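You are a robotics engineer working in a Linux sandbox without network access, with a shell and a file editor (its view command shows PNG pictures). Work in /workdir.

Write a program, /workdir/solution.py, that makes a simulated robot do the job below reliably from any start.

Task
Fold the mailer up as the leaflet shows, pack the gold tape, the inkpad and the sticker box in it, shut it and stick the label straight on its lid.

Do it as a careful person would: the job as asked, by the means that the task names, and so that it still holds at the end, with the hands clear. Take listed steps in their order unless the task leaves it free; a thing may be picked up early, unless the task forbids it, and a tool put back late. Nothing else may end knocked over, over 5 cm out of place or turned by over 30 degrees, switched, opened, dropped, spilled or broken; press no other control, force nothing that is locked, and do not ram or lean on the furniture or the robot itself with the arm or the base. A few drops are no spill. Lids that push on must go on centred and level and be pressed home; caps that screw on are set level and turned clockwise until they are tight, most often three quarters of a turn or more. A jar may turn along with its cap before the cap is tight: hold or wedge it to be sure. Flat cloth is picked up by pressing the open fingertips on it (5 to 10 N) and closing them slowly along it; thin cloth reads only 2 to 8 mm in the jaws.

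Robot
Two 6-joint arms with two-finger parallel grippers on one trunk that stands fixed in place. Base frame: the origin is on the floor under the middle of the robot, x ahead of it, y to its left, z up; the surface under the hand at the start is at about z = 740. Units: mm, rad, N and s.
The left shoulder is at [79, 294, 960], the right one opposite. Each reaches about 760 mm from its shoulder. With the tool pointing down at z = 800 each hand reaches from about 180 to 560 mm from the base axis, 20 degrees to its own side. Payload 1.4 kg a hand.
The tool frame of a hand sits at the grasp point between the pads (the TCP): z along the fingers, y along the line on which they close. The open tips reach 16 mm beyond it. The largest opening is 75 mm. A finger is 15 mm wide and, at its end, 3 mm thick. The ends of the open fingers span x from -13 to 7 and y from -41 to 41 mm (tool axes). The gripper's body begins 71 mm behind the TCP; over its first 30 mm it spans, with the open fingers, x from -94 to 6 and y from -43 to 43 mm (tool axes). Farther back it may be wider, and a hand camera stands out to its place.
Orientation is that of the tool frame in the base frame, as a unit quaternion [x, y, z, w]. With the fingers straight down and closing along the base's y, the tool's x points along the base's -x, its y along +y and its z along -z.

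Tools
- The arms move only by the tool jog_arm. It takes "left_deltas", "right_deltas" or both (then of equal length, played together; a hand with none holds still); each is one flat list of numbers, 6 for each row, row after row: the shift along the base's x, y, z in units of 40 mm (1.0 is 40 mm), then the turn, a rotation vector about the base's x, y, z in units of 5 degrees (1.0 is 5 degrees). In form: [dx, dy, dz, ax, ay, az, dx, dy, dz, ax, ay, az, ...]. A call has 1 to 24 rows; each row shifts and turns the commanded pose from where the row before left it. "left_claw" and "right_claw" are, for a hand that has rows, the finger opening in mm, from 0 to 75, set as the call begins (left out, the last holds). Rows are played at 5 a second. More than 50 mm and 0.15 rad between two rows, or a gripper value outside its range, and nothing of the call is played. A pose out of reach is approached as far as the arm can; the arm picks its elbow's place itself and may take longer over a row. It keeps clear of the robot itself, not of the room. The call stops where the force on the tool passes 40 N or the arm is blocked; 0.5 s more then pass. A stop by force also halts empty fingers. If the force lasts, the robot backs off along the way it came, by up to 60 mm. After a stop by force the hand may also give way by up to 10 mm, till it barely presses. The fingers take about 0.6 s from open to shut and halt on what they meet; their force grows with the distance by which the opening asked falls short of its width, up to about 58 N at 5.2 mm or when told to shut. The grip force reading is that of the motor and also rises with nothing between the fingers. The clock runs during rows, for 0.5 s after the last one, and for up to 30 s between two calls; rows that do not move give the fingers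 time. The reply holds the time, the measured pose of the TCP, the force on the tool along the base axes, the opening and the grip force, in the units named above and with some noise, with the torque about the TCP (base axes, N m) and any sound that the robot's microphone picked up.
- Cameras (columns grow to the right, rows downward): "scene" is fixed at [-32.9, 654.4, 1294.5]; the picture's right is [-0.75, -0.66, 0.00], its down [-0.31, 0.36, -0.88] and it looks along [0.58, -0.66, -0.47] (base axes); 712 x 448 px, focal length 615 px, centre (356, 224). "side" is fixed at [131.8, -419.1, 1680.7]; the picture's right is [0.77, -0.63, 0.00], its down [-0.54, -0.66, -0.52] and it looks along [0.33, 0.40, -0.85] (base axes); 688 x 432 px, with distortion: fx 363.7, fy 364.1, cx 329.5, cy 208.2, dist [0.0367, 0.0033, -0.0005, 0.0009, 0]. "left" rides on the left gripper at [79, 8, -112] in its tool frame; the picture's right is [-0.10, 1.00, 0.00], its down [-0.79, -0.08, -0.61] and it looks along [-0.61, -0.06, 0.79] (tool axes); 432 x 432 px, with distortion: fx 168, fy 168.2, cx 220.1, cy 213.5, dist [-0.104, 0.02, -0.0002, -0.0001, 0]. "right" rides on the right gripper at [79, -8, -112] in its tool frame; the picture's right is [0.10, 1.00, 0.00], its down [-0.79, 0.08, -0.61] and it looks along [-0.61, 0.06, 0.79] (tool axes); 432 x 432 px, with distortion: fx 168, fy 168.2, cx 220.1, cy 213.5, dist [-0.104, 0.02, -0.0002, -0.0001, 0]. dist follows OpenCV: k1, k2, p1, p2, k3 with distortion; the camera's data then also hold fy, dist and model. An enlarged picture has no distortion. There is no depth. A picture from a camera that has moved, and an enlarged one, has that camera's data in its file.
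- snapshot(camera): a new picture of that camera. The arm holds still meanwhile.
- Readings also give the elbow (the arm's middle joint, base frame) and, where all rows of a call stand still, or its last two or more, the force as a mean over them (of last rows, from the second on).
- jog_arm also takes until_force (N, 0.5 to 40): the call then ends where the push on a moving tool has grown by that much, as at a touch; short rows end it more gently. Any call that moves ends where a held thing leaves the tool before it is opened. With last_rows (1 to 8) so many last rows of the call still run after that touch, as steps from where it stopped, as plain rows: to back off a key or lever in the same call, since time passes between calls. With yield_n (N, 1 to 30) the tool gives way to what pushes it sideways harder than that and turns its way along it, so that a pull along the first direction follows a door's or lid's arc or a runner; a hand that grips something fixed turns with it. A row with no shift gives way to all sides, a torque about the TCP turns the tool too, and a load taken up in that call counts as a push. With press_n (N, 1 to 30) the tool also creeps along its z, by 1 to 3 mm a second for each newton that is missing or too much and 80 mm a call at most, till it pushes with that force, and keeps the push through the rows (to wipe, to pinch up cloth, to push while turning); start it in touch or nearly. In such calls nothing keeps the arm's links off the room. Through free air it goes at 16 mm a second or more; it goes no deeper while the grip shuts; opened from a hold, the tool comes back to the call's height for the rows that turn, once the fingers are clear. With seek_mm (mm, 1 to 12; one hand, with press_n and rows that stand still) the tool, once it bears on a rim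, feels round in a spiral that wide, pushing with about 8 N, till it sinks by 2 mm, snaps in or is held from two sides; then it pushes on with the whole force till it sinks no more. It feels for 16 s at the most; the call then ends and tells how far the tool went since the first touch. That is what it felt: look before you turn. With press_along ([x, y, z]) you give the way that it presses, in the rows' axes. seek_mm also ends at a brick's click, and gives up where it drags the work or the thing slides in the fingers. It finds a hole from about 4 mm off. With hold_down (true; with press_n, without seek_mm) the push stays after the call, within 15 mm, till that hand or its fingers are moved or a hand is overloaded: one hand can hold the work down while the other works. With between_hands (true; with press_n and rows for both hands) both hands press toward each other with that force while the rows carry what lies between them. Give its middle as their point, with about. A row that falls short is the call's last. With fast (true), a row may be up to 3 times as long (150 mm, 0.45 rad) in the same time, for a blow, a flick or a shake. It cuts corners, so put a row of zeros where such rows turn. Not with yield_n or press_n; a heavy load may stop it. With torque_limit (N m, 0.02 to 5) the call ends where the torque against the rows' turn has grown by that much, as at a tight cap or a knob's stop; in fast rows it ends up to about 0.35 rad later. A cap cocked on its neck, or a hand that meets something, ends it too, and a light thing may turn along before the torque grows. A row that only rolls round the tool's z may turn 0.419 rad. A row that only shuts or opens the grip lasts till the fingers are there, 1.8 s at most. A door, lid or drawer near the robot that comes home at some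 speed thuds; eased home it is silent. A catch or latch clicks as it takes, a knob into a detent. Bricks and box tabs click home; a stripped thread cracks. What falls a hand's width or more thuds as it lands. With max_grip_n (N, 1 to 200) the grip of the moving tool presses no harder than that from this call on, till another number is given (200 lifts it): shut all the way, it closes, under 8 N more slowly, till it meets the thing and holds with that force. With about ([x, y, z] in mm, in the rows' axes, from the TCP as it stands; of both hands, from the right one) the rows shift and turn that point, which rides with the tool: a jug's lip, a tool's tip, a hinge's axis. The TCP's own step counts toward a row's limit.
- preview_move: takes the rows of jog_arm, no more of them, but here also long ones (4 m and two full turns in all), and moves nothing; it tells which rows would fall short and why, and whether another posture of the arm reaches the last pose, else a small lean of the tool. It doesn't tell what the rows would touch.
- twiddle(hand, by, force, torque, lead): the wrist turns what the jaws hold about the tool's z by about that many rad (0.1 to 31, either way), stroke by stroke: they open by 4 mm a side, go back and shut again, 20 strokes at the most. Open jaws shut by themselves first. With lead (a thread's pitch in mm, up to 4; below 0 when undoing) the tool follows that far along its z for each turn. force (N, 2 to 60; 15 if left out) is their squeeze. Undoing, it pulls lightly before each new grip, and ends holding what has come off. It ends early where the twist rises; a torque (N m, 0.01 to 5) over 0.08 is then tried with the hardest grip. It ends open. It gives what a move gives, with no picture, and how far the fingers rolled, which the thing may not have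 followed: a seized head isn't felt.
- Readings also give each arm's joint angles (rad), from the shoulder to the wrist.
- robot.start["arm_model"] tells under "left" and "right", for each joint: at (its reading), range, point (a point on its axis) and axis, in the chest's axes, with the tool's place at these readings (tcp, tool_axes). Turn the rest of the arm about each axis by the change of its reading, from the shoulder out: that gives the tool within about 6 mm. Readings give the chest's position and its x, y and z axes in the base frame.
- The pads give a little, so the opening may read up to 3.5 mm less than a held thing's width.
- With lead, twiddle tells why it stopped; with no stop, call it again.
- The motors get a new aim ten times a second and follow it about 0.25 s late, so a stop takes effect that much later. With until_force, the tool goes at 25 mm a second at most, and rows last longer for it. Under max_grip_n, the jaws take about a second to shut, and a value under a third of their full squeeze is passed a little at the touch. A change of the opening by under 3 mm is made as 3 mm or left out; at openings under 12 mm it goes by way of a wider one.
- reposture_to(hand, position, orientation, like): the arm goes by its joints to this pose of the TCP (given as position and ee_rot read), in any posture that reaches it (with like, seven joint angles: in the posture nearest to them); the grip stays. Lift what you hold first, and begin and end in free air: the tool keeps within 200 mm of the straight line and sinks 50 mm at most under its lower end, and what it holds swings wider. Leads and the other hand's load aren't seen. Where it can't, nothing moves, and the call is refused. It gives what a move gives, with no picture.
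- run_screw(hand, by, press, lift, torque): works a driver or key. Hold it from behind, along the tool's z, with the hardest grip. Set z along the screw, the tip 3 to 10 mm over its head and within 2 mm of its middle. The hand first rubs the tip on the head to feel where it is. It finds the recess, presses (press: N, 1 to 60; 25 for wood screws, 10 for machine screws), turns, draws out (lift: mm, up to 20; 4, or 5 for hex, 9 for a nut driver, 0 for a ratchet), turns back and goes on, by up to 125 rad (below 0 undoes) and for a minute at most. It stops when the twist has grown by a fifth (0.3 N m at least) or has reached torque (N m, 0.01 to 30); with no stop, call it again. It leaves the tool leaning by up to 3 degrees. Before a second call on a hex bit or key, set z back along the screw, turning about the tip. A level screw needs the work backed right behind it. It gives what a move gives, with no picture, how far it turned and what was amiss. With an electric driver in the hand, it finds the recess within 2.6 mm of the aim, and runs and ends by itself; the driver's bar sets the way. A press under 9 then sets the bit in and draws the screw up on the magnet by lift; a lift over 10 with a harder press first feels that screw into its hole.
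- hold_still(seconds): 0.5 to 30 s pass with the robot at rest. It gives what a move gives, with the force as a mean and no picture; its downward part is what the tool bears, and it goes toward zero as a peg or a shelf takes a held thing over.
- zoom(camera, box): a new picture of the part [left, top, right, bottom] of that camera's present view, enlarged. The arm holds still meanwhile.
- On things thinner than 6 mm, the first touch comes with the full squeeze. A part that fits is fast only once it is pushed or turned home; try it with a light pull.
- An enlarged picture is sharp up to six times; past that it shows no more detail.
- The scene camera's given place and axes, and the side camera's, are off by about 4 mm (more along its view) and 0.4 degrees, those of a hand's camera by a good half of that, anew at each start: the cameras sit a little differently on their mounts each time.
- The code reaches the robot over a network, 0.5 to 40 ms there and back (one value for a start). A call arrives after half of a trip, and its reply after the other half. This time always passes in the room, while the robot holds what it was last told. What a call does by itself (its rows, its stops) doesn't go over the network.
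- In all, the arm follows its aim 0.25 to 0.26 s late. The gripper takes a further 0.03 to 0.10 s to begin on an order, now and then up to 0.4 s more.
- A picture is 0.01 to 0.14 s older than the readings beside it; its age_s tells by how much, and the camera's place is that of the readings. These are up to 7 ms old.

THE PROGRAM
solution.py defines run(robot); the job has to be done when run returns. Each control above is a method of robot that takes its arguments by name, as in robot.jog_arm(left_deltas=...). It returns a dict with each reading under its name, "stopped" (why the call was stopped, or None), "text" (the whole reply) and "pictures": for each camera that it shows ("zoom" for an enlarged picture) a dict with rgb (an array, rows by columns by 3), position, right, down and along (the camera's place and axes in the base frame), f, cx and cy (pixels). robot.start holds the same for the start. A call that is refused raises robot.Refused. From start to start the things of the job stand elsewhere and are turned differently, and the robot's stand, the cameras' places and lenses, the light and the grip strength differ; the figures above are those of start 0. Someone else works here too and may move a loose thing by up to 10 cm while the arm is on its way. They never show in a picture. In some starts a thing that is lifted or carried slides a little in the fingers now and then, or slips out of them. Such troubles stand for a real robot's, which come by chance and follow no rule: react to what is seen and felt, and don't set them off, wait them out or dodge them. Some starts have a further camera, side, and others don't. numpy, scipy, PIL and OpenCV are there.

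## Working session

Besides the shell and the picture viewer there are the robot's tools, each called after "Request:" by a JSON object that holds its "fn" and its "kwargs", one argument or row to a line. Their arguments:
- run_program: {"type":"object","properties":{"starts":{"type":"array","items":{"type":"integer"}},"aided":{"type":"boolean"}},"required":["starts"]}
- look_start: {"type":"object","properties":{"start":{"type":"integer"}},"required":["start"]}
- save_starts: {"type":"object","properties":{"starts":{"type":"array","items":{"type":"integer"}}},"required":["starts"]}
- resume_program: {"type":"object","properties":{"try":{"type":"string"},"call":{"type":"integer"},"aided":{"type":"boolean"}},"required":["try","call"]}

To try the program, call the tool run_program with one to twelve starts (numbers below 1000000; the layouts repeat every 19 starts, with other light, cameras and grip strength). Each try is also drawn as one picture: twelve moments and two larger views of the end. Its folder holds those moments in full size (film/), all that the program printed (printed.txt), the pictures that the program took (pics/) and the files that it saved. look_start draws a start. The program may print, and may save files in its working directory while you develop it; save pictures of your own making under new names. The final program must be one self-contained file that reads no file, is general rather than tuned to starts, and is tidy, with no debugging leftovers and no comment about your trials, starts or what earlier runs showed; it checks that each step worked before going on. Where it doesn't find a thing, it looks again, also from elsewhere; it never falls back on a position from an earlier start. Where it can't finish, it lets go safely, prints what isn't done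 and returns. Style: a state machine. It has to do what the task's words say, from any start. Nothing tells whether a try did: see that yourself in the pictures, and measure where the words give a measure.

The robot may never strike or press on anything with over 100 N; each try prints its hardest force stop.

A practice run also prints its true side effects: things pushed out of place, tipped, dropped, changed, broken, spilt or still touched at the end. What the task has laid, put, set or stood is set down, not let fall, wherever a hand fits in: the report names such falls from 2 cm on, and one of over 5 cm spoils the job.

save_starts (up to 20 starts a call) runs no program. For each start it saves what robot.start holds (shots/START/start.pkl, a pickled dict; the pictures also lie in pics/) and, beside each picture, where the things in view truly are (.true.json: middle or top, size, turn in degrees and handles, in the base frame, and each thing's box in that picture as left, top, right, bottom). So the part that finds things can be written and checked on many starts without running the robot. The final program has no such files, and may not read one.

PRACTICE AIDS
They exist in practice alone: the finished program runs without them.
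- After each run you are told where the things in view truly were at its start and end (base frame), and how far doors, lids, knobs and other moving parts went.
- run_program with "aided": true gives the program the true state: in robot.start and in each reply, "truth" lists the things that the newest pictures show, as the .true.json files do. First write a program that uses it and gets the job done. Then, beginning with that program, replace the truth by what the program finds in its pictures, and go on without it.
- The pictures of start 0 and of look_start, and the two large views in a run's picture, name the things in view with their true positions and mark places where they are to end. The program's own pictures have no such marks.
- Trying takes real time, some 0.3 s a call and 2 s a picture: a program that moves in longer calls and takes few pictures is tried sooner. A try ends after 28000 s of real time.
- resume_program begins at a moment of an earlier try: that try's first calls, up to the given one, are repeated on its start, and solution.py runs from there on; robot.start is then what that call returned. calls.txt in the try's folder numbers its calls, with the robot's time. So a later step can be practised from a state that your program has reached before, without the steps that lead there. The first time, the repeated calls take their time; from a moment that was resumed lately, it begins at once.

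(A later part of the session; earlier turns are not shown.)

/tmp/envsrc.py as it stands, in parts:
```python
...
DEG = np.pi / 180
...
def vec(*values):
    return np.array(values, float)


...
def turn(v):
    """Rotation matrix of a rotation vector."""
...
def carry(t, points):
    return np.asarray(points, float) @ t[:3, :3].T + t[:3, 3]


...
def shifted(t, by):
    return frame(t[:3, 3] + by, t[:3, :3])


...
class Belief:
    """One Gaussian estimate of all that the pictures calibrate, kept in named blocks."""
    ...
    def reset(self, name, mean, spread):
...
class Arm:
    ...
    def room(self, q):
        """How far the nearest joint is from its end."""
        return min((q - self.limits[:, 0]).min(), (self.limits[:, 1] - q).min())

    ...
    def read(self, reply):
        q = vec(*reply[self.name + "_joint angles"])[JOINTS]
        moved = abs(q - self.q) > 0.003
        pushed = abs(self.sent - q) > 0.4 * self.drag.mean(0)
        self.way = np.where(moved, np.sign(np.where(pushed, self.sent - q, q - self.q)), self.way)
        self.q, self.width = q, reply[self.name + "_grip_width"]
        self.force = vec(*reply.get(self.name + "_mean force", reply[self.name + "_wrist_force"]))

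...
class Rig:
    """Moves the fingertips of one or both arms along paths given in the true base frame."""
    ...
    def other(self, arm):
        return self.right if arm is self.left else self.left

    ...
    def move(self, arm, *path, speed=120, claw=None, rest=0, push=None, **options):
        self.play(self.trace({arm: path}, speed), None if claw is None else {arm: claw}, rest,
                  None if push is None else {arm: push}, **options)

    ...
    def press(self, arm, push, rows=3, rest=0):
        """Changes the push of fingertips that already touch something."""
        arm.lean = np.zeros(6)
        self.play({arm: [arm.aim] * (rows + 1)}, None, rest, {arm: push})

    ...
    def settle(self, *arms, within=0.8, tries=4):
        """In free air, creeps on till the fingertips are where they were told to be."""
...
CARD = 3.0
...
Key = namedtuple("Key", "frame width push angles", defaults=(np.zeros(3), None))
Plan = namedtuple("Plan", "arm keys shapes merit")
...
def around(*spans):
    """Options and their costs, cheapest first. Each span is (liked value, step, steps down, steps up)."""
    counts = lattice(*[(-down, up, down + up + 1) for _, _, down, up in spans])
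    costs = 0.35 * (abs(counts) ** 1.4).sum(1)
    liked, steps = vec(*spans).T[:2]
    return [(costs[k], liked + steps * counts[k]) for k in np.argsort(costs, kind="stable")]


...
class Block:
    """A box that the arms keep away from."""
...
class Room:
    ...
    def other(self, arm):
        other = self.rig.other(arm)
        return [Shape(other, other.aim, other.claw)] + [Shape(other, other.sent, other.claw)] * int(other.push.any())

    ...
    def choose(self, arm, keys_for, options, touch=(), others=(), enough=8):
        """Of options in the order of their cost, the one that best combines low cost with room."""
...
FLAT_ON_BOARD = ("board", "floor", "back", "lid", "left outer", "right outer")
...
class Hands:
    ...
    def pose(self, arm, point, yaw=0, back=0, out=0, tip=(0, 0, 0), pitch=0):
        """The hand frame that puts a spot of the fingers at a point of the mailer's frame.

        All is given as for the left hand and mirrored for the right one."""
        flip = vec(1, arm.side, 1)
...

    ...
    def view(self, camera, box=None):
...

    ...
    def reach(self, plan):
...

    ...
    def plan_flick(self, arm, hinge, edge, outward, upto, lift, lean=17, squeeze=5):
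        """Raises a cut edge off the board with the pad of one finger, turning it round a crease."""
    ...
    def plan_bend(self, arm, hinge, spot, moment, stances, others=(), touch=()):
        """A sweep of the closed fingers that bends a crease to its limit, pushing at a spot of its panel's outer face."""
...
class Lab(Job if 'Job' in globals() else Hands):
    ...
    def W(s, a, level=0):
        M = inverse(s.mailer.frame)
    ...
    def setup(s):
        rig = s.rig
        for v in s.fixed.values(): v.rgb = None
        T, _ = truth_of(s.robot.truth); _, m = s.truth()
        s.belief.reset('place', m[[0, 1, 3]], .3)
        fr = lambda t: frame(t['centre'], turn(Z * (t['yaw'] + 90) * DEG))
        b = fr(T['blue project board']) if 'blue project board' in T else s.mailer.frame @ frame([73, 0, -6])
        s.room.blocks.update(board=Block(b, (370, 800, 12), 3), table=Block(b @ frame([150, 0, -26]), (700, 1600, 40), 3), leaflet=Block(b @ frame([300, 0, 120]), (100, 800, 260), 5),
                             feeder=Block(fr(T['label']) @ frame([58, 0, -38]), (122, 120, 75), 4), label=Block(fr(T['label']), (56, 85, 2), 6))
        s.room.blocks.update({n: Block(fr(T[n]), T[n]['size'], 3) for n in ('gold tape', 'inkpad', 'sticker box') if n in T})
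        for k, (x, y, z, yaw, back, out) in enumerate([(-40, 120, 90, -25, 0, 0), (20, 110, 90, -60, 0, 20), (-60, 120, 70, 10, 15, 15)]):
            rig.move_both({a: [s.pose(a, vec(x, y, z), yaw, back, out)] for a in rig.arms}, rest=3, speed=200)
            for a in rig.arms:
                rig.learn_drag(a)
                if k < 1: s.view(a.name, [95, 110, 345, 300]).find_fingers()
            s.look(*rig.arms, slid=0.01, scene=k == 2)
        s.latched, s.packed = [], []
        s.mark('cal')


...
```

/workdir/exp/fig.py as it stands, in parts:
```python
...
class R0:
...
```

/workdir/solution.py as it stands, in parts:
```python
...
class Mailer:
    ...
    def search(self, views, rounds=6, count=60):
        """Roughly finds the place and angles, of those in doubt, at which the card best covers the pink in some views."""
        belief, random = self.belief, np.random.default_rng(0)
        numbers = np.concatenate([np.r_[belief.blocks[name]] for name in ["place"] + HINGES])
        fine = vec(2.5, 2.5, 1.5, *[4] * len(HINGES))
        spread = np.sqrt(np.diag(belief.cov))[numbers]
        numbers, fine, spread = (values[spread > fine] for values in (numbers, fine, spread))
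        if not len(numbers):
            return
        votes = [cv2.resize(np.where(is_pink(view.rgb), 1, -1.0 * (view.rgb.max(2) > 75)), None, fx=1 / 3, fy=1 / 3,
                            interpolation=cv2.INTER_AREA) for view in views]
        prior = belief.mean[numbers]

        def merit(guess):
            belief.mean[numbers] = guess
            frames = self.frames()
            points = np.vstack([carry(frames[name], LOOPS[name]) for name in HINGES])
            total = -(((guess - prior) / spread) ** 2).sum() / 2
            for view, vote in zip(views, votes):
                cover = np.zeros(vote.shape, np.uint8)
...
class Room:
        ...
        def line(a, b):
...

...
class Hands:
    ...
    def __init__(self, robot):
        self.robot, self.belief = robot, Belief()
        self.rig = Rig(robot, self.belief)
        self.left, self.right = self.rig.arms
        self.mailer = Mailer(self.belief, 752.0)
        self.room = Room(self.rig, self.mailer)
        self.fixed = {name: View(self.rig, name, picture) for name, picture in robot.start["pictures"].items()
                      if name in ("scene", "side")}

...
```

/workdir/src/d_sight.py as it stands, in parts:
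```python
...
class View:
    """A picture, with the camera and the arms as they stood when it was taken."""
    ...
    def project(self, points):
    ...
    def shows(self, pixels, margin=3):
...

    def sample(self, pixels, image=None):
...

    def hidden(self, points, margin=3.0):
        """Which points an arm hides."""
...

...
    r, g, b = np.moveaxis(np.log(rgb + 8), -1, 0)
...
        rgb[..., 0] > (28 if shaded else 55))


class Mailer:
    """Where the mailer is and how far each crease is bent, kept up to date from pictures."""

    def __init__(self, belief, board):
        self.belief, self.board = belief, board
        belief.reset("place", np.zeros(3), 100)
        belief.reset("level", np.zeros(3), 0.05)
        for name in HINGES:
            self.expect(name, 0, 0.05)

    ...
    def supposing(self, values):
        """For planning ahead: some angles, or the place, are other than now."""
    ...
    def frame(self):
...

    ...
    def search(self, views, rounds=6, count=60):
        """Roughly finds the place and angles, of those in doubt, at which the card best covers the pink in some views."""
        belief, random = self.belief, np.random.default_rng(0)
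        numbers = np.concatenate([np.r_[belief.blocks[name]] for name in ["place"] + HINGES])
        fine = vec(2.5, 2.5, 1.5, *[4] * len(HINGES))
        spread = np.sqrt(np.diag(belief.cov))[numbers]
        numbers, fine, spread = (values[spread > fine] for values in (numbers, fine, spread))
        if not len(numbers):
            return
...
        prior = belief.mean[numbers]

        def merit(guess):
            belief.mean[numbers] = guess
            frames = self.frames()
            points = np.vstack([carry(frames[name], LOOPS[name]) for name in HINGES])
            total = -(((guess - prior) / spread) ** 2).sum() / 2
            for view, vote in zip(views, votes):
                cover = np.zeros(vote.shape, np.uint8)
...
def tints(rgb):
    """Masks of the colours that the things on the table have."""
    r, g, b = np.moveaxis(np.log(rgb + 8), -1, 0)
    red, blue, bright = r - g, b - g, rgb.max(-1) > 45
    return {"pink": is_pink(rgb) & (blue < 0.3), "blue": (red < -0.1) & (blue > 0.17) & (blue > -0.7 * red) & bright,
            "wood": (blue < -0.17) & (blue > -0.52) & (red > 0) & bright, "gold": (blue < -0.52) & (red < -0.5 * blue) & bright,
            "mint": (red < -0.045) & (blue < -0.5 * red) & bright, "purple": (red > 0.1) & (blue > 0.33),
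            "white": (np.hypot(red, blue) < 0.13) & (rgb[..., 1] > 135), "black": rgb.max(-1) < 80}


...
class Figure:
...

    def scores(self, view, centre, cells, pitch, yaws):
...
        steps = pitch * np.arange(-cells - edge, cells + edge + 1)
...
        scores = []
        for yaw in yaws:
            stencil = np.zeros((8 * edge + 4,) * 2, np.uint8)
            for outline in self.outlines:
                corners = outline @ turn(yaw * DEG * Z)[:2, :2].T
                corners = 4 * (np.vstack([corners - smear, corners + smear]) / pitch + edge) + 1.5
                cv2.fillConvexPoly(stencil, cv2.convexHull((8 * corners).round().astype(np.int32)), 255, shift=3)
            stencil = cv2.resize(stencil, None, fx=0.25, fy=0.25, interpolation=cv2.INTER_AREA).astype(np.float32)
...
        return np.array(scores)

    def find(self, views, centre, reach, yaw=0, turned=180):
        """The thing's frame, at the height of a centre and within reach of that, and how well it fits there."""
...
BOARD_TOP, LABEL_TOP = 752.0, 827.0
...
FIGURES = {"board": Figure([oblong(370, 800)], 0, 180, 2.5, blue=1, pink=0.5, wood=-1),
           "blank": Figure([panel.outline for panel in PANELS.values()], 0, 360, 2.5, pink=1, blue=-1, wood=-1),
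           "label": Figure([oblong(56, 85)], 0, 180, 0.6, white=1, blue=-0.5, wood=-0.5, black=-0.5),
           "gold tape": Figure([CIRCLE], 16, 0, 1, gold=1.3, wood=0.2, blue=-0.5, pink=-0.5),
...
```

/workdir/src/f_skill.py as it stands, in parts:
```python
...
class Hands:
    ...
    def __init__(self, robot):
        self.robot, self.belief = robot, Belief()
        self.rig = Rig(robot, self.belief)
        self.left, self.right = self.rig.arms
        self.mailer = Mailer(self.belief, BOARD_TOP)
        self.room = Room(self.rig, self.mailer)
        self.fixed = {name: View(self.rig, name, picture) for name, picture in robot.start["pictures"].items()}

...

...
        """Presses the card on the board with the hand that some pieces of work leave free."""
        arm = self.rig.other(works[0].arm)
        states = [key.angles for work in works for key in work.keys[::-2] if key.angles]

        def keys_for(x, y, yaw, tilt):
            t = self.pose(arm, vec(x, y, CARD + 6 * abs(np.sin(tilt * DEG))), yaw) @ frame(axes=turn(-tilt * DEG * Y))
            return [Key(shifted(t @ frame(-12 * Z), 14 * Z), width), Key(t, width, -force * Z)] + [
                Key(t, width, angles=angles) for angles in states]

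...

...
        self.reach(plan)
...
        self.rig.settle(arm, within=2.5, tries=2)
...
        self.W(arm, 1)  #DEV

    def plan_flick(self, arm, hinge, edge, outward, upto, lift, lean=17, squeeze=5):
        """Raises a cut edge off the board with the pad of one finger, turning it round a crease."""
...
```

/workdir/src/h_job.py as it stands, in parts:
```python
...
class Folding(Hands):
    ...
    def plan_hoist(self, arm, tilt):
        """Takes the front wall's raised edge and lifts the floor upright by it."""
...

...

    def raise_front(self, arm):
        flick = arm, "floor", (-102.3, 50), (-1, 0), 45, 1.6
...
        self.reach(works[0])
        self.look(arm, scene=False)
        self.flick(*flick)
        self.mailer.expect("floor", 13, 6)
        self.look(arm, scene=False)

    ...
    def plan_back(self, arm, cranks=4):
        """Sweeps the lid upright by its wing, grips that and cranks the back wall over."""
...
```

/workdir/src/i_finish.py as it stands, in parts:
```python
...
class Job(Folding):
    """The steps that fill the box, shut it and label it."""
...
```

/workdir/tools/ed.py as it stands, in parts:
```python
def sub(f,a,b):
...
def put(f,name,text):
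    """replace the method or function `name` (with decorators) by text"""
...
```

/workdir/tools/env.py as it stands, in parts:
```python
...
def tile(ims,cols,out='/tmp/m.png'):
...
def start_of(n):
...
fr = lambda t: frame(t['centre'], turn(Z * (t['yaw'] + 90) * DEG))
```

View /tmp/m.png

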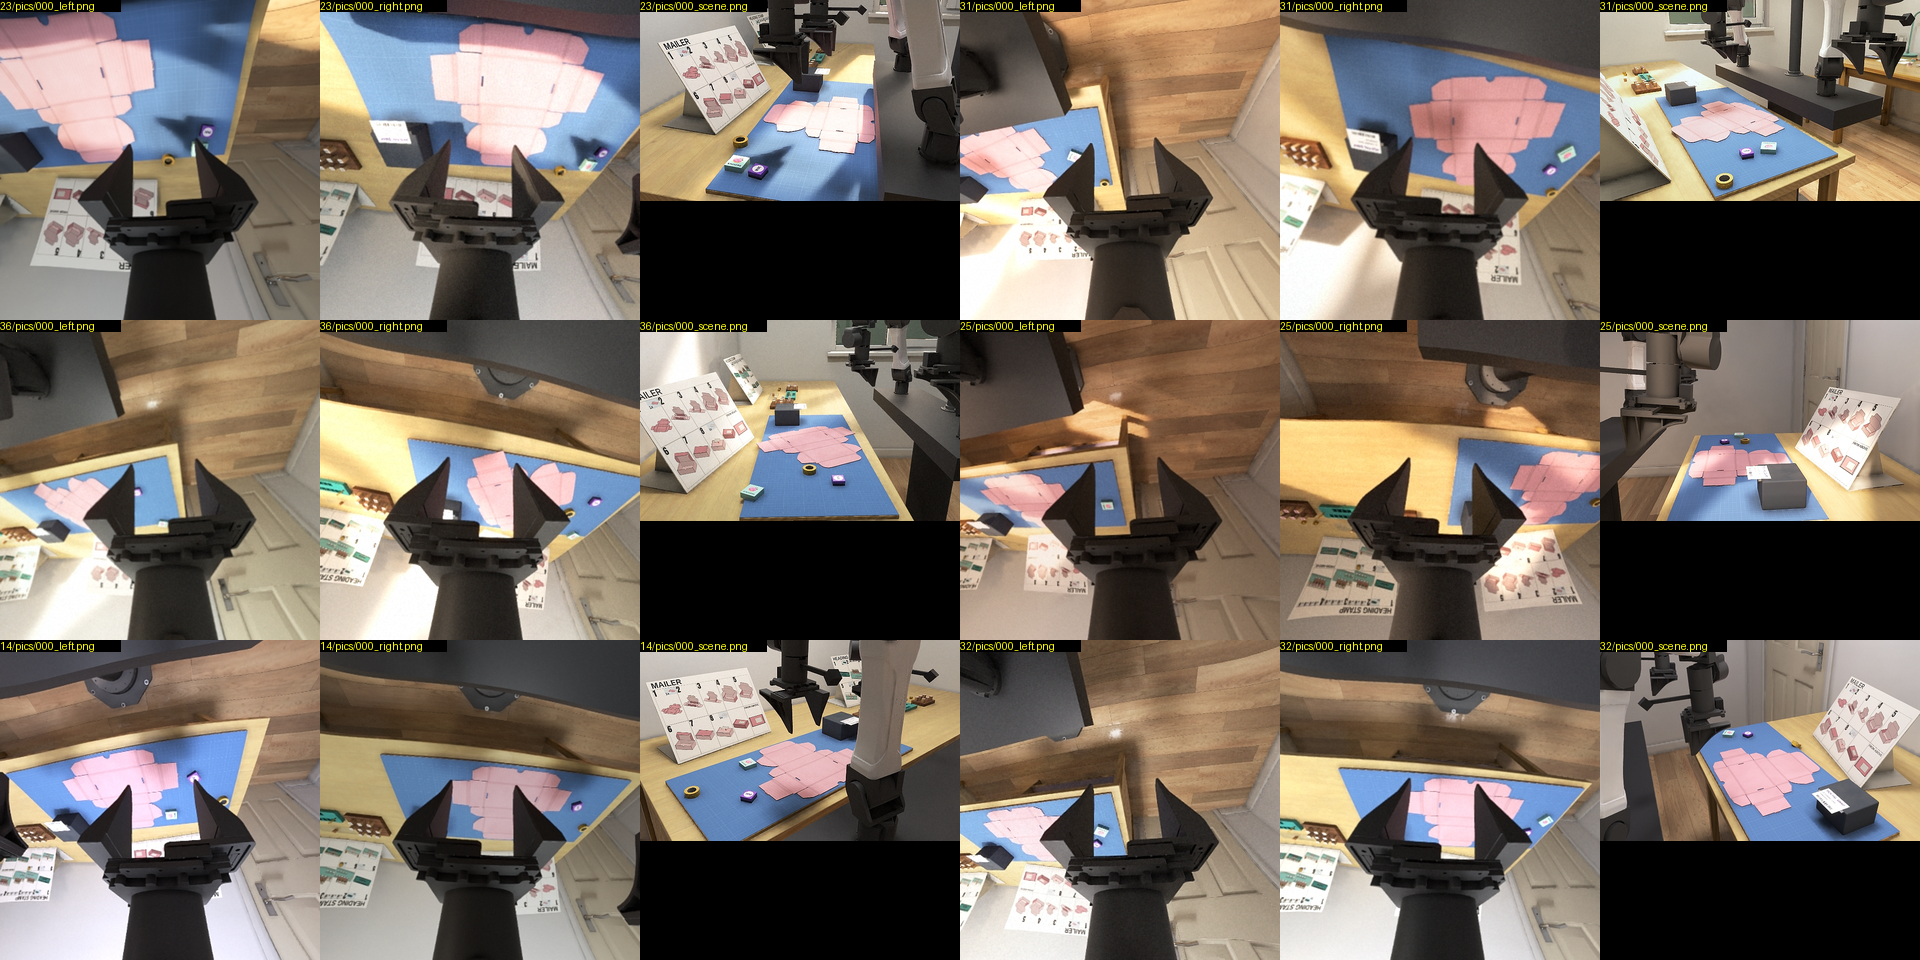

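```bash
cd /workdir; git init -q 2>/dev/null; mv src/h_finish.py src/i_finish.py; mv src/g_job.py src/h_job.py
python3 - <<'E'
exec(open('/workdir/tools/ed.py').read())
put('d','is_pink','''
def is_pink(rgb, shaded=False, glare=True):
    """Which pixels have the card's colour. In the shade over the board it is dark and bluish, in the sun almost white."""
    r, g, b = np.moveaxis(np.log(rgb + 8), -1, 0)
    depth = np.clip((245 - rgb[..., 1]) / 65, -0.15, 1) if glare else 1
    return (r - g > 0.08 * depth) & (r + b - 2 * g > 0.13 * depth) & (r - b > (-0.35 if shaded else -0.06)) & (
        rgb[..., 0] > (28 if shaded else 55))
''')
sub('d','''        votes = [cv2.resize(np.where(is_pink(view.rgb), 1, -1.0 * (view.rgb.max(2) > 75)), None, fx=1 / 3, fy=1 / 3,
                            interpolation=cv2.INTER_AREA) for view in views]
''','''        votes = [np.select([is_pink(view.rgb, glare=False), is_pink(view.rgb), view.rgb.max(2) > 75], [1, 0.4, -1]) for view in views]
        votes = [cv2.resize(vote, None, fx=1 / 3, fy=1 / 3, interpolation=cv2.INTER_AREA) for vote in votes]
''')
put('d','scores','''
    def scores(self, view, centre, cells, pitch, yaws):
        """For each turn and each place of a grid, how clearly a view shows the thing's silhouette against its surround."""
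        smear, halo = (centre - view.eye)[:2] / (view.eye - centre)[2] * self.height / 2, int(1.3 * self.radius ** 0.5 / pitch) + 1
        edge = int((self.radius + np.linalg.norm(smear)) / pitch) + halo + 1
        steps = pitch * np.arange(-cells - edge, cells + edge + 1)
        points = centre + steps[:, None, None] * Y + steps[:, None] * X
        pixels, masks = view.project(points), tints(cv2.GaussianBlur(view.rgb, (0, 0), 0.7))
        seen = view.shows(pixels) & ~view.hidden(points.reshape(-1, 3)).reshape(len(steps), -1)
        chart = view.sample(pixels, sum(np.float32(weight) * masks[name] for name, weight in self.votes.items())) * seen
        scores = []
        for yaw in yaws:
            stencil = np.zeros((8 * edge + 4,) * 2, np.uint8)
            for outline in self.outlines:
                corners = outline @ turn(yaw * DEG * Z)[:2, :2].T
                corners = 4 * (np.vstack([corners - smear, corners + smear]) / pitch + edge) + 1.5
                cv2.fillConvexPoly(stencil, cv2.convexHull((8 * corners).round().astype(np.int32)), 255, shift=3)
            stencil = cv2.resize(stencil, None, fx=0.25, fy=0.25, interpolation=cv2.INTER_AREA).astype(np.float32)
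            surround = cv2.dilate(stencil, cv2.getStructuringElement(cv2.MORPH_ELLIPSE, (2 * halo + 1,) * 2)) - stencil
            scores.append(cv2.matchTemplate(chart, stencil / stencil.sum() - surround / surround.sum(), cv2.TM_CCORR) / 2)
        return np.array(scores)
''')
sub('d','pink=1, blue=-1, wood=-1, white=-0.5)','pink=1, blue=-1, wood=-1)')
sub('d','white=1, blue=-1, pink=-1, wood=-1, black=-1)','white=1, blue=-0.5, wood=-0.5, black=-0.5)')
sub('d','(rgb[..., 1] > 110)','(rgb[..., 1] > 135)')
sub('f','Mailer(self.belief, 752.0)','Mailer(self.belief, BOARD_TOP)')
put('f','hold','''
    def plan_hold(self, works, width, force, options):
        """Presses the card on the board with the hand that some pieces of work leave free."""
        arm = self.rig.other(works[0].arm)
        states = [key.angles for work in works for key in work.keys[::-2] if key.angles]

        def keys_for(x, y, yaw, tilt):
            t = self.pose(arm, vec(x, y, CARD + 6 * abs(np.sin(tilt * DEG))), yaw) @ frame(axes=turn(-tilt * DEG * Y))
            return [Key(shifted(t @ frame(-12 * Z), 14 * Z), width), Key(t, width, -force * Z)] + [
                Key(t, width, angles=angles) for angles in states]

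        return self.room.choose(arm, keys_for, options, FLAT_ON_BOARD, sum((work.shapes for work in works), []))

    def hold(self, plan):
        arm, key = plan.arm, plan.keys[1]
        self.reach(plan)
        self.rig.move(arm, shifted(key.frame, 4 * Z), speed=80)
        self.rig.settle(arm, within=2.5, tries=2)
        self.rig.move(arm, shifted(key.frame, -1.5 * Z), speed=20)
        self.rig.press(arm, key.push)
        self.W(arm, 1)  #DEV
''')
sub('h','''    def raise_front(self, arm):
        flick = arm, "floor", (-102.3, 50), (-1, 0), 45, 1.6
        works = [self.plan_flick(*flick), self.plan_hoist(arm, 12)]
        self.hold(works, 70, 20, around((103, 4, 1, 2), (15, 15, 2, 3), (-90, 10, 2, 2), (31, 6, 2, 2)))
''','''    def plan_raising(self, arm):
        works = [self.plan_flick(arm, "floor", (-102.3, 50), (-1, 0), 45, 1.6), self.plan_hoist(arm, 12)]
        return works + [self.plan_hold(works, 70, 20, around((103, 4, 1, 2), (15, 15, 2, 3), (-90, 10, 2, 2), (31, 6, 2, 2)))]

    def raise_front(self, arm):
        flick = arm, "floor", (-102.3, 50), (-1, 0), 45, 1.6
        works = self.plan_raising(arm)
        self.hold(works[2])
''')
E
cat > exp/feas.py <<'E'
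exec(open('/workdir/tools/env.py').read())
class R0:
    def __init__(s,st): s.start=st
st,T=start_of(3);s=Job(R0(st));L,R=s.left,s.right
log=lambda *a:0
def tr(f):
    try: return '%3.0f'%min(w.merit for w in f())
    except Trouble: return '  x'
def front(a):
    with s.mailer.supposing({'front':65,'back':48}):
        p=s.plan_bend(a,"front",(-83,30),230,[(-45,15,33)]);return [p,s.plan_hold([p],26,22,around((24,4,1,1),(15,12,2,3),(-90,15,1,3),(37,6,2,1)))]
def back(a):
    with s.mailer.supposing({'front':81,'back':48}):
        p=s.plan_back(a);return [p,s.plan_hold([Plan(a,p.keys[:7],p.shapes[:7],0)],30,20,around((-5,5,1,1),(35,12,2,3),(-90,15,1,1),(31,6,2,1)))]
xs=[float(x) for x in sys.argv[1:]]
for x in xs:
    o=[]
    for y in (-130,-70,0,70,130):
        s.belief.reset('place',(x,y,0),1);s.room.blocks['board']=Block(frame((x,y,746)),(800,800,12),3)
        o.append(' '.join([tr(lambda:s.plan_raising(L)),tr(lambda:front(L)),tr(lambda:back(L))]))
    print(x,' | '.join(o),flush=True)
E
time (python3 exp/feas.py 300 330 360 390 > /tmp/f1 & python3 exp/feas.py 420 450 480 510 > /tmp/f2; wait; cat /tmp/f1 /tmp/f2); python3 exp/fig.py | cut -d' ' -f1-7 | paste - - -
```

```text
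300.0   x   x   7 |   x   x   6 |   x   x   4 |   x   x   6 |   x   x   6
330.0   7   7   7 |   8   7   7 |   8   7   4 |   7   7   3 |   8   7   6
360.0   4   6   7 |   4   6   7 |   8   6   6 |   7   7   6 |   7   7   6
390.0   1   7   7 |   4   7   7 |   7   7   5 |   7   7   4 |   4   7   6
420.0  -5   7   6 |   4   7   7 |   7   7   6 |   4   7   6 |  -1   7   6
450.0   x   7  -4 |   3   7   4 |   4   7   5 |  -1   7   4 |   x   7  -1
480.0   x   7   x |   x   7   x |  -4   7   x |   x   7   x |   x   6   x
510.0   x   7   x |   x   7   x |   x   6   x |   x   6   x |   x   0   x
0 B [6,-8,1] 0.38 M [6,-1,0] 0.48	1 B [6,5,-0] 0.43 M [10,17,1] 0.43	2 B [-11,1,1] 0.45 M [-8,-4,-0] 0.55
3 B [-6,-19,-0] 0.40 M [-4,5,-0] 0.50	4 B [5,8,0] 0.44 M [3,-2,-0] 0.64	5 B [-6,22,0] 0.43 M [-0,-11,3] 0.48
6 B [2,30,0] 0.49 M [5,21,1] 0.57	7 B [-6,8,0] 0.43 M [-4,-1,-2] 0.55	8 B [-4,-15,1] 0.38 M [-3,-1,1] 0.50
9 B [15,-2,1] 0.39 M [4,-5,-1] 0.63	10 B [4,-5,-1] 0.39 M [5,-13,-2] 0.53	11 B [-2,23,-0] 0.47 M [3,14,-0] 0.61
12 B [-2,32,1] 0.34 M [-2,-2,2] 0.56	13 B [-8,5,-0] 0.42 M [-7,-5,-0] 0.55	14 B [-13,2,1] 0.41 M [-6,2,1] 0.50
15 B [-1,-2,-0] 0.43 M [-4,-17,0] 0.58	16 B [3,-5,0] 0.50 M [0,-2,-1] 0.56	17 B [-3,-2,0] 0.33 M [-3,-14,1] 0.48
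18 B [-7,-15,-2] 0.47 M [4,-11,-1] 0.57	19 B [-0,13,0] 0.40 M [2,-1,-2] 0.52	20 B [-2,-4,0] 0.40 M [-2,-15,-0] 0.56
21 B [2,-5,1] 0.45 M [-0,2,1] 0.61	22 B [1,-23,-0] 0.45 M [3,-23,-0] 0.59	23 B [8,1,0] 0.40 M [6,-3,-0] 0.59
24 B [7,17,0] 0.39 M [10,-8,0] 0.56	25 B [4,12,-1] 0.38 M [1,25,-0] 0.50	26 B [-9,-8,-2] 0.41 M [-10,-8,-2] 0.52
27 B [-2,4,1] 0.46 M [-20,8,-2] 0.52	28 B [15,1,1] 0.39 M [3,1,-0] 0.69	29 B [7,3,1] 0.42 M [8,-8,-0] 0.57
30 B [-8,27,-1] 0.52 M [-7,11,-1] 0.61	31 B [2,-6,0] 0.40 M [1,-17,-0] 0.49	32 B [2,22,-0] 0.34 M [5,11,1] 0.51
33 B [-7,-3,1] 0.37 M [-8,-13,-0] 0.47	34 B [6,-2,0] 0.46 M [1,-14,0] 0.59	35 B [-2,-5,-1] 0.47 M [-1,-5,-1] 0.58
36 B [-3,16,-0] 0.39 M [-2,-15,0] 0.48	37 B [-9,1,-2] 0.42 M [4,-3,-0] 0.58	38 B [5,-10,1] 0.43 M [6,-7,-0] 0.55
real	2m51.921s
user	5m12.798s
sys	0m0.174s
```

```bash
cd /workdir; python3 - <<'E'
exec(open('/workdir/tools/env.py').read())
class R0:
    def __init__(s,st): s.start=st
ims=[]
for n in (4,9,12,1,2,10,17,13):
    st,T=start_of(n);B=Belief();rig=Rig(R0(st),B);b=fr(T['label'])@frame([-30,290,-75])
    if 'blue project board' in T: b=fr(T['blue project board'])@frame(6*Z)
    v=View(rig,'side',st['pictures']['side'])
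    xs=np.arange(380,-260,-1.6);ys=np.arange(480,-480,-1.6)
    P=carry(b,xs[:,None,None]*X+ys[:,None]*Y-12*Z);im=v.sample(v.project(P)).astype('u1')[:,:,::-1].copy()
    for x in (-185,185,245,285): r=int((380-x)/1.6);cv2.line(im,(0,r),(600,r),(0,0,255))
    cv2.putText(im,str(n),(5,20),0,.7,(0,255,0),2);ims.append(im)
tile(ims,3)
E
```

```text
(no output)
```

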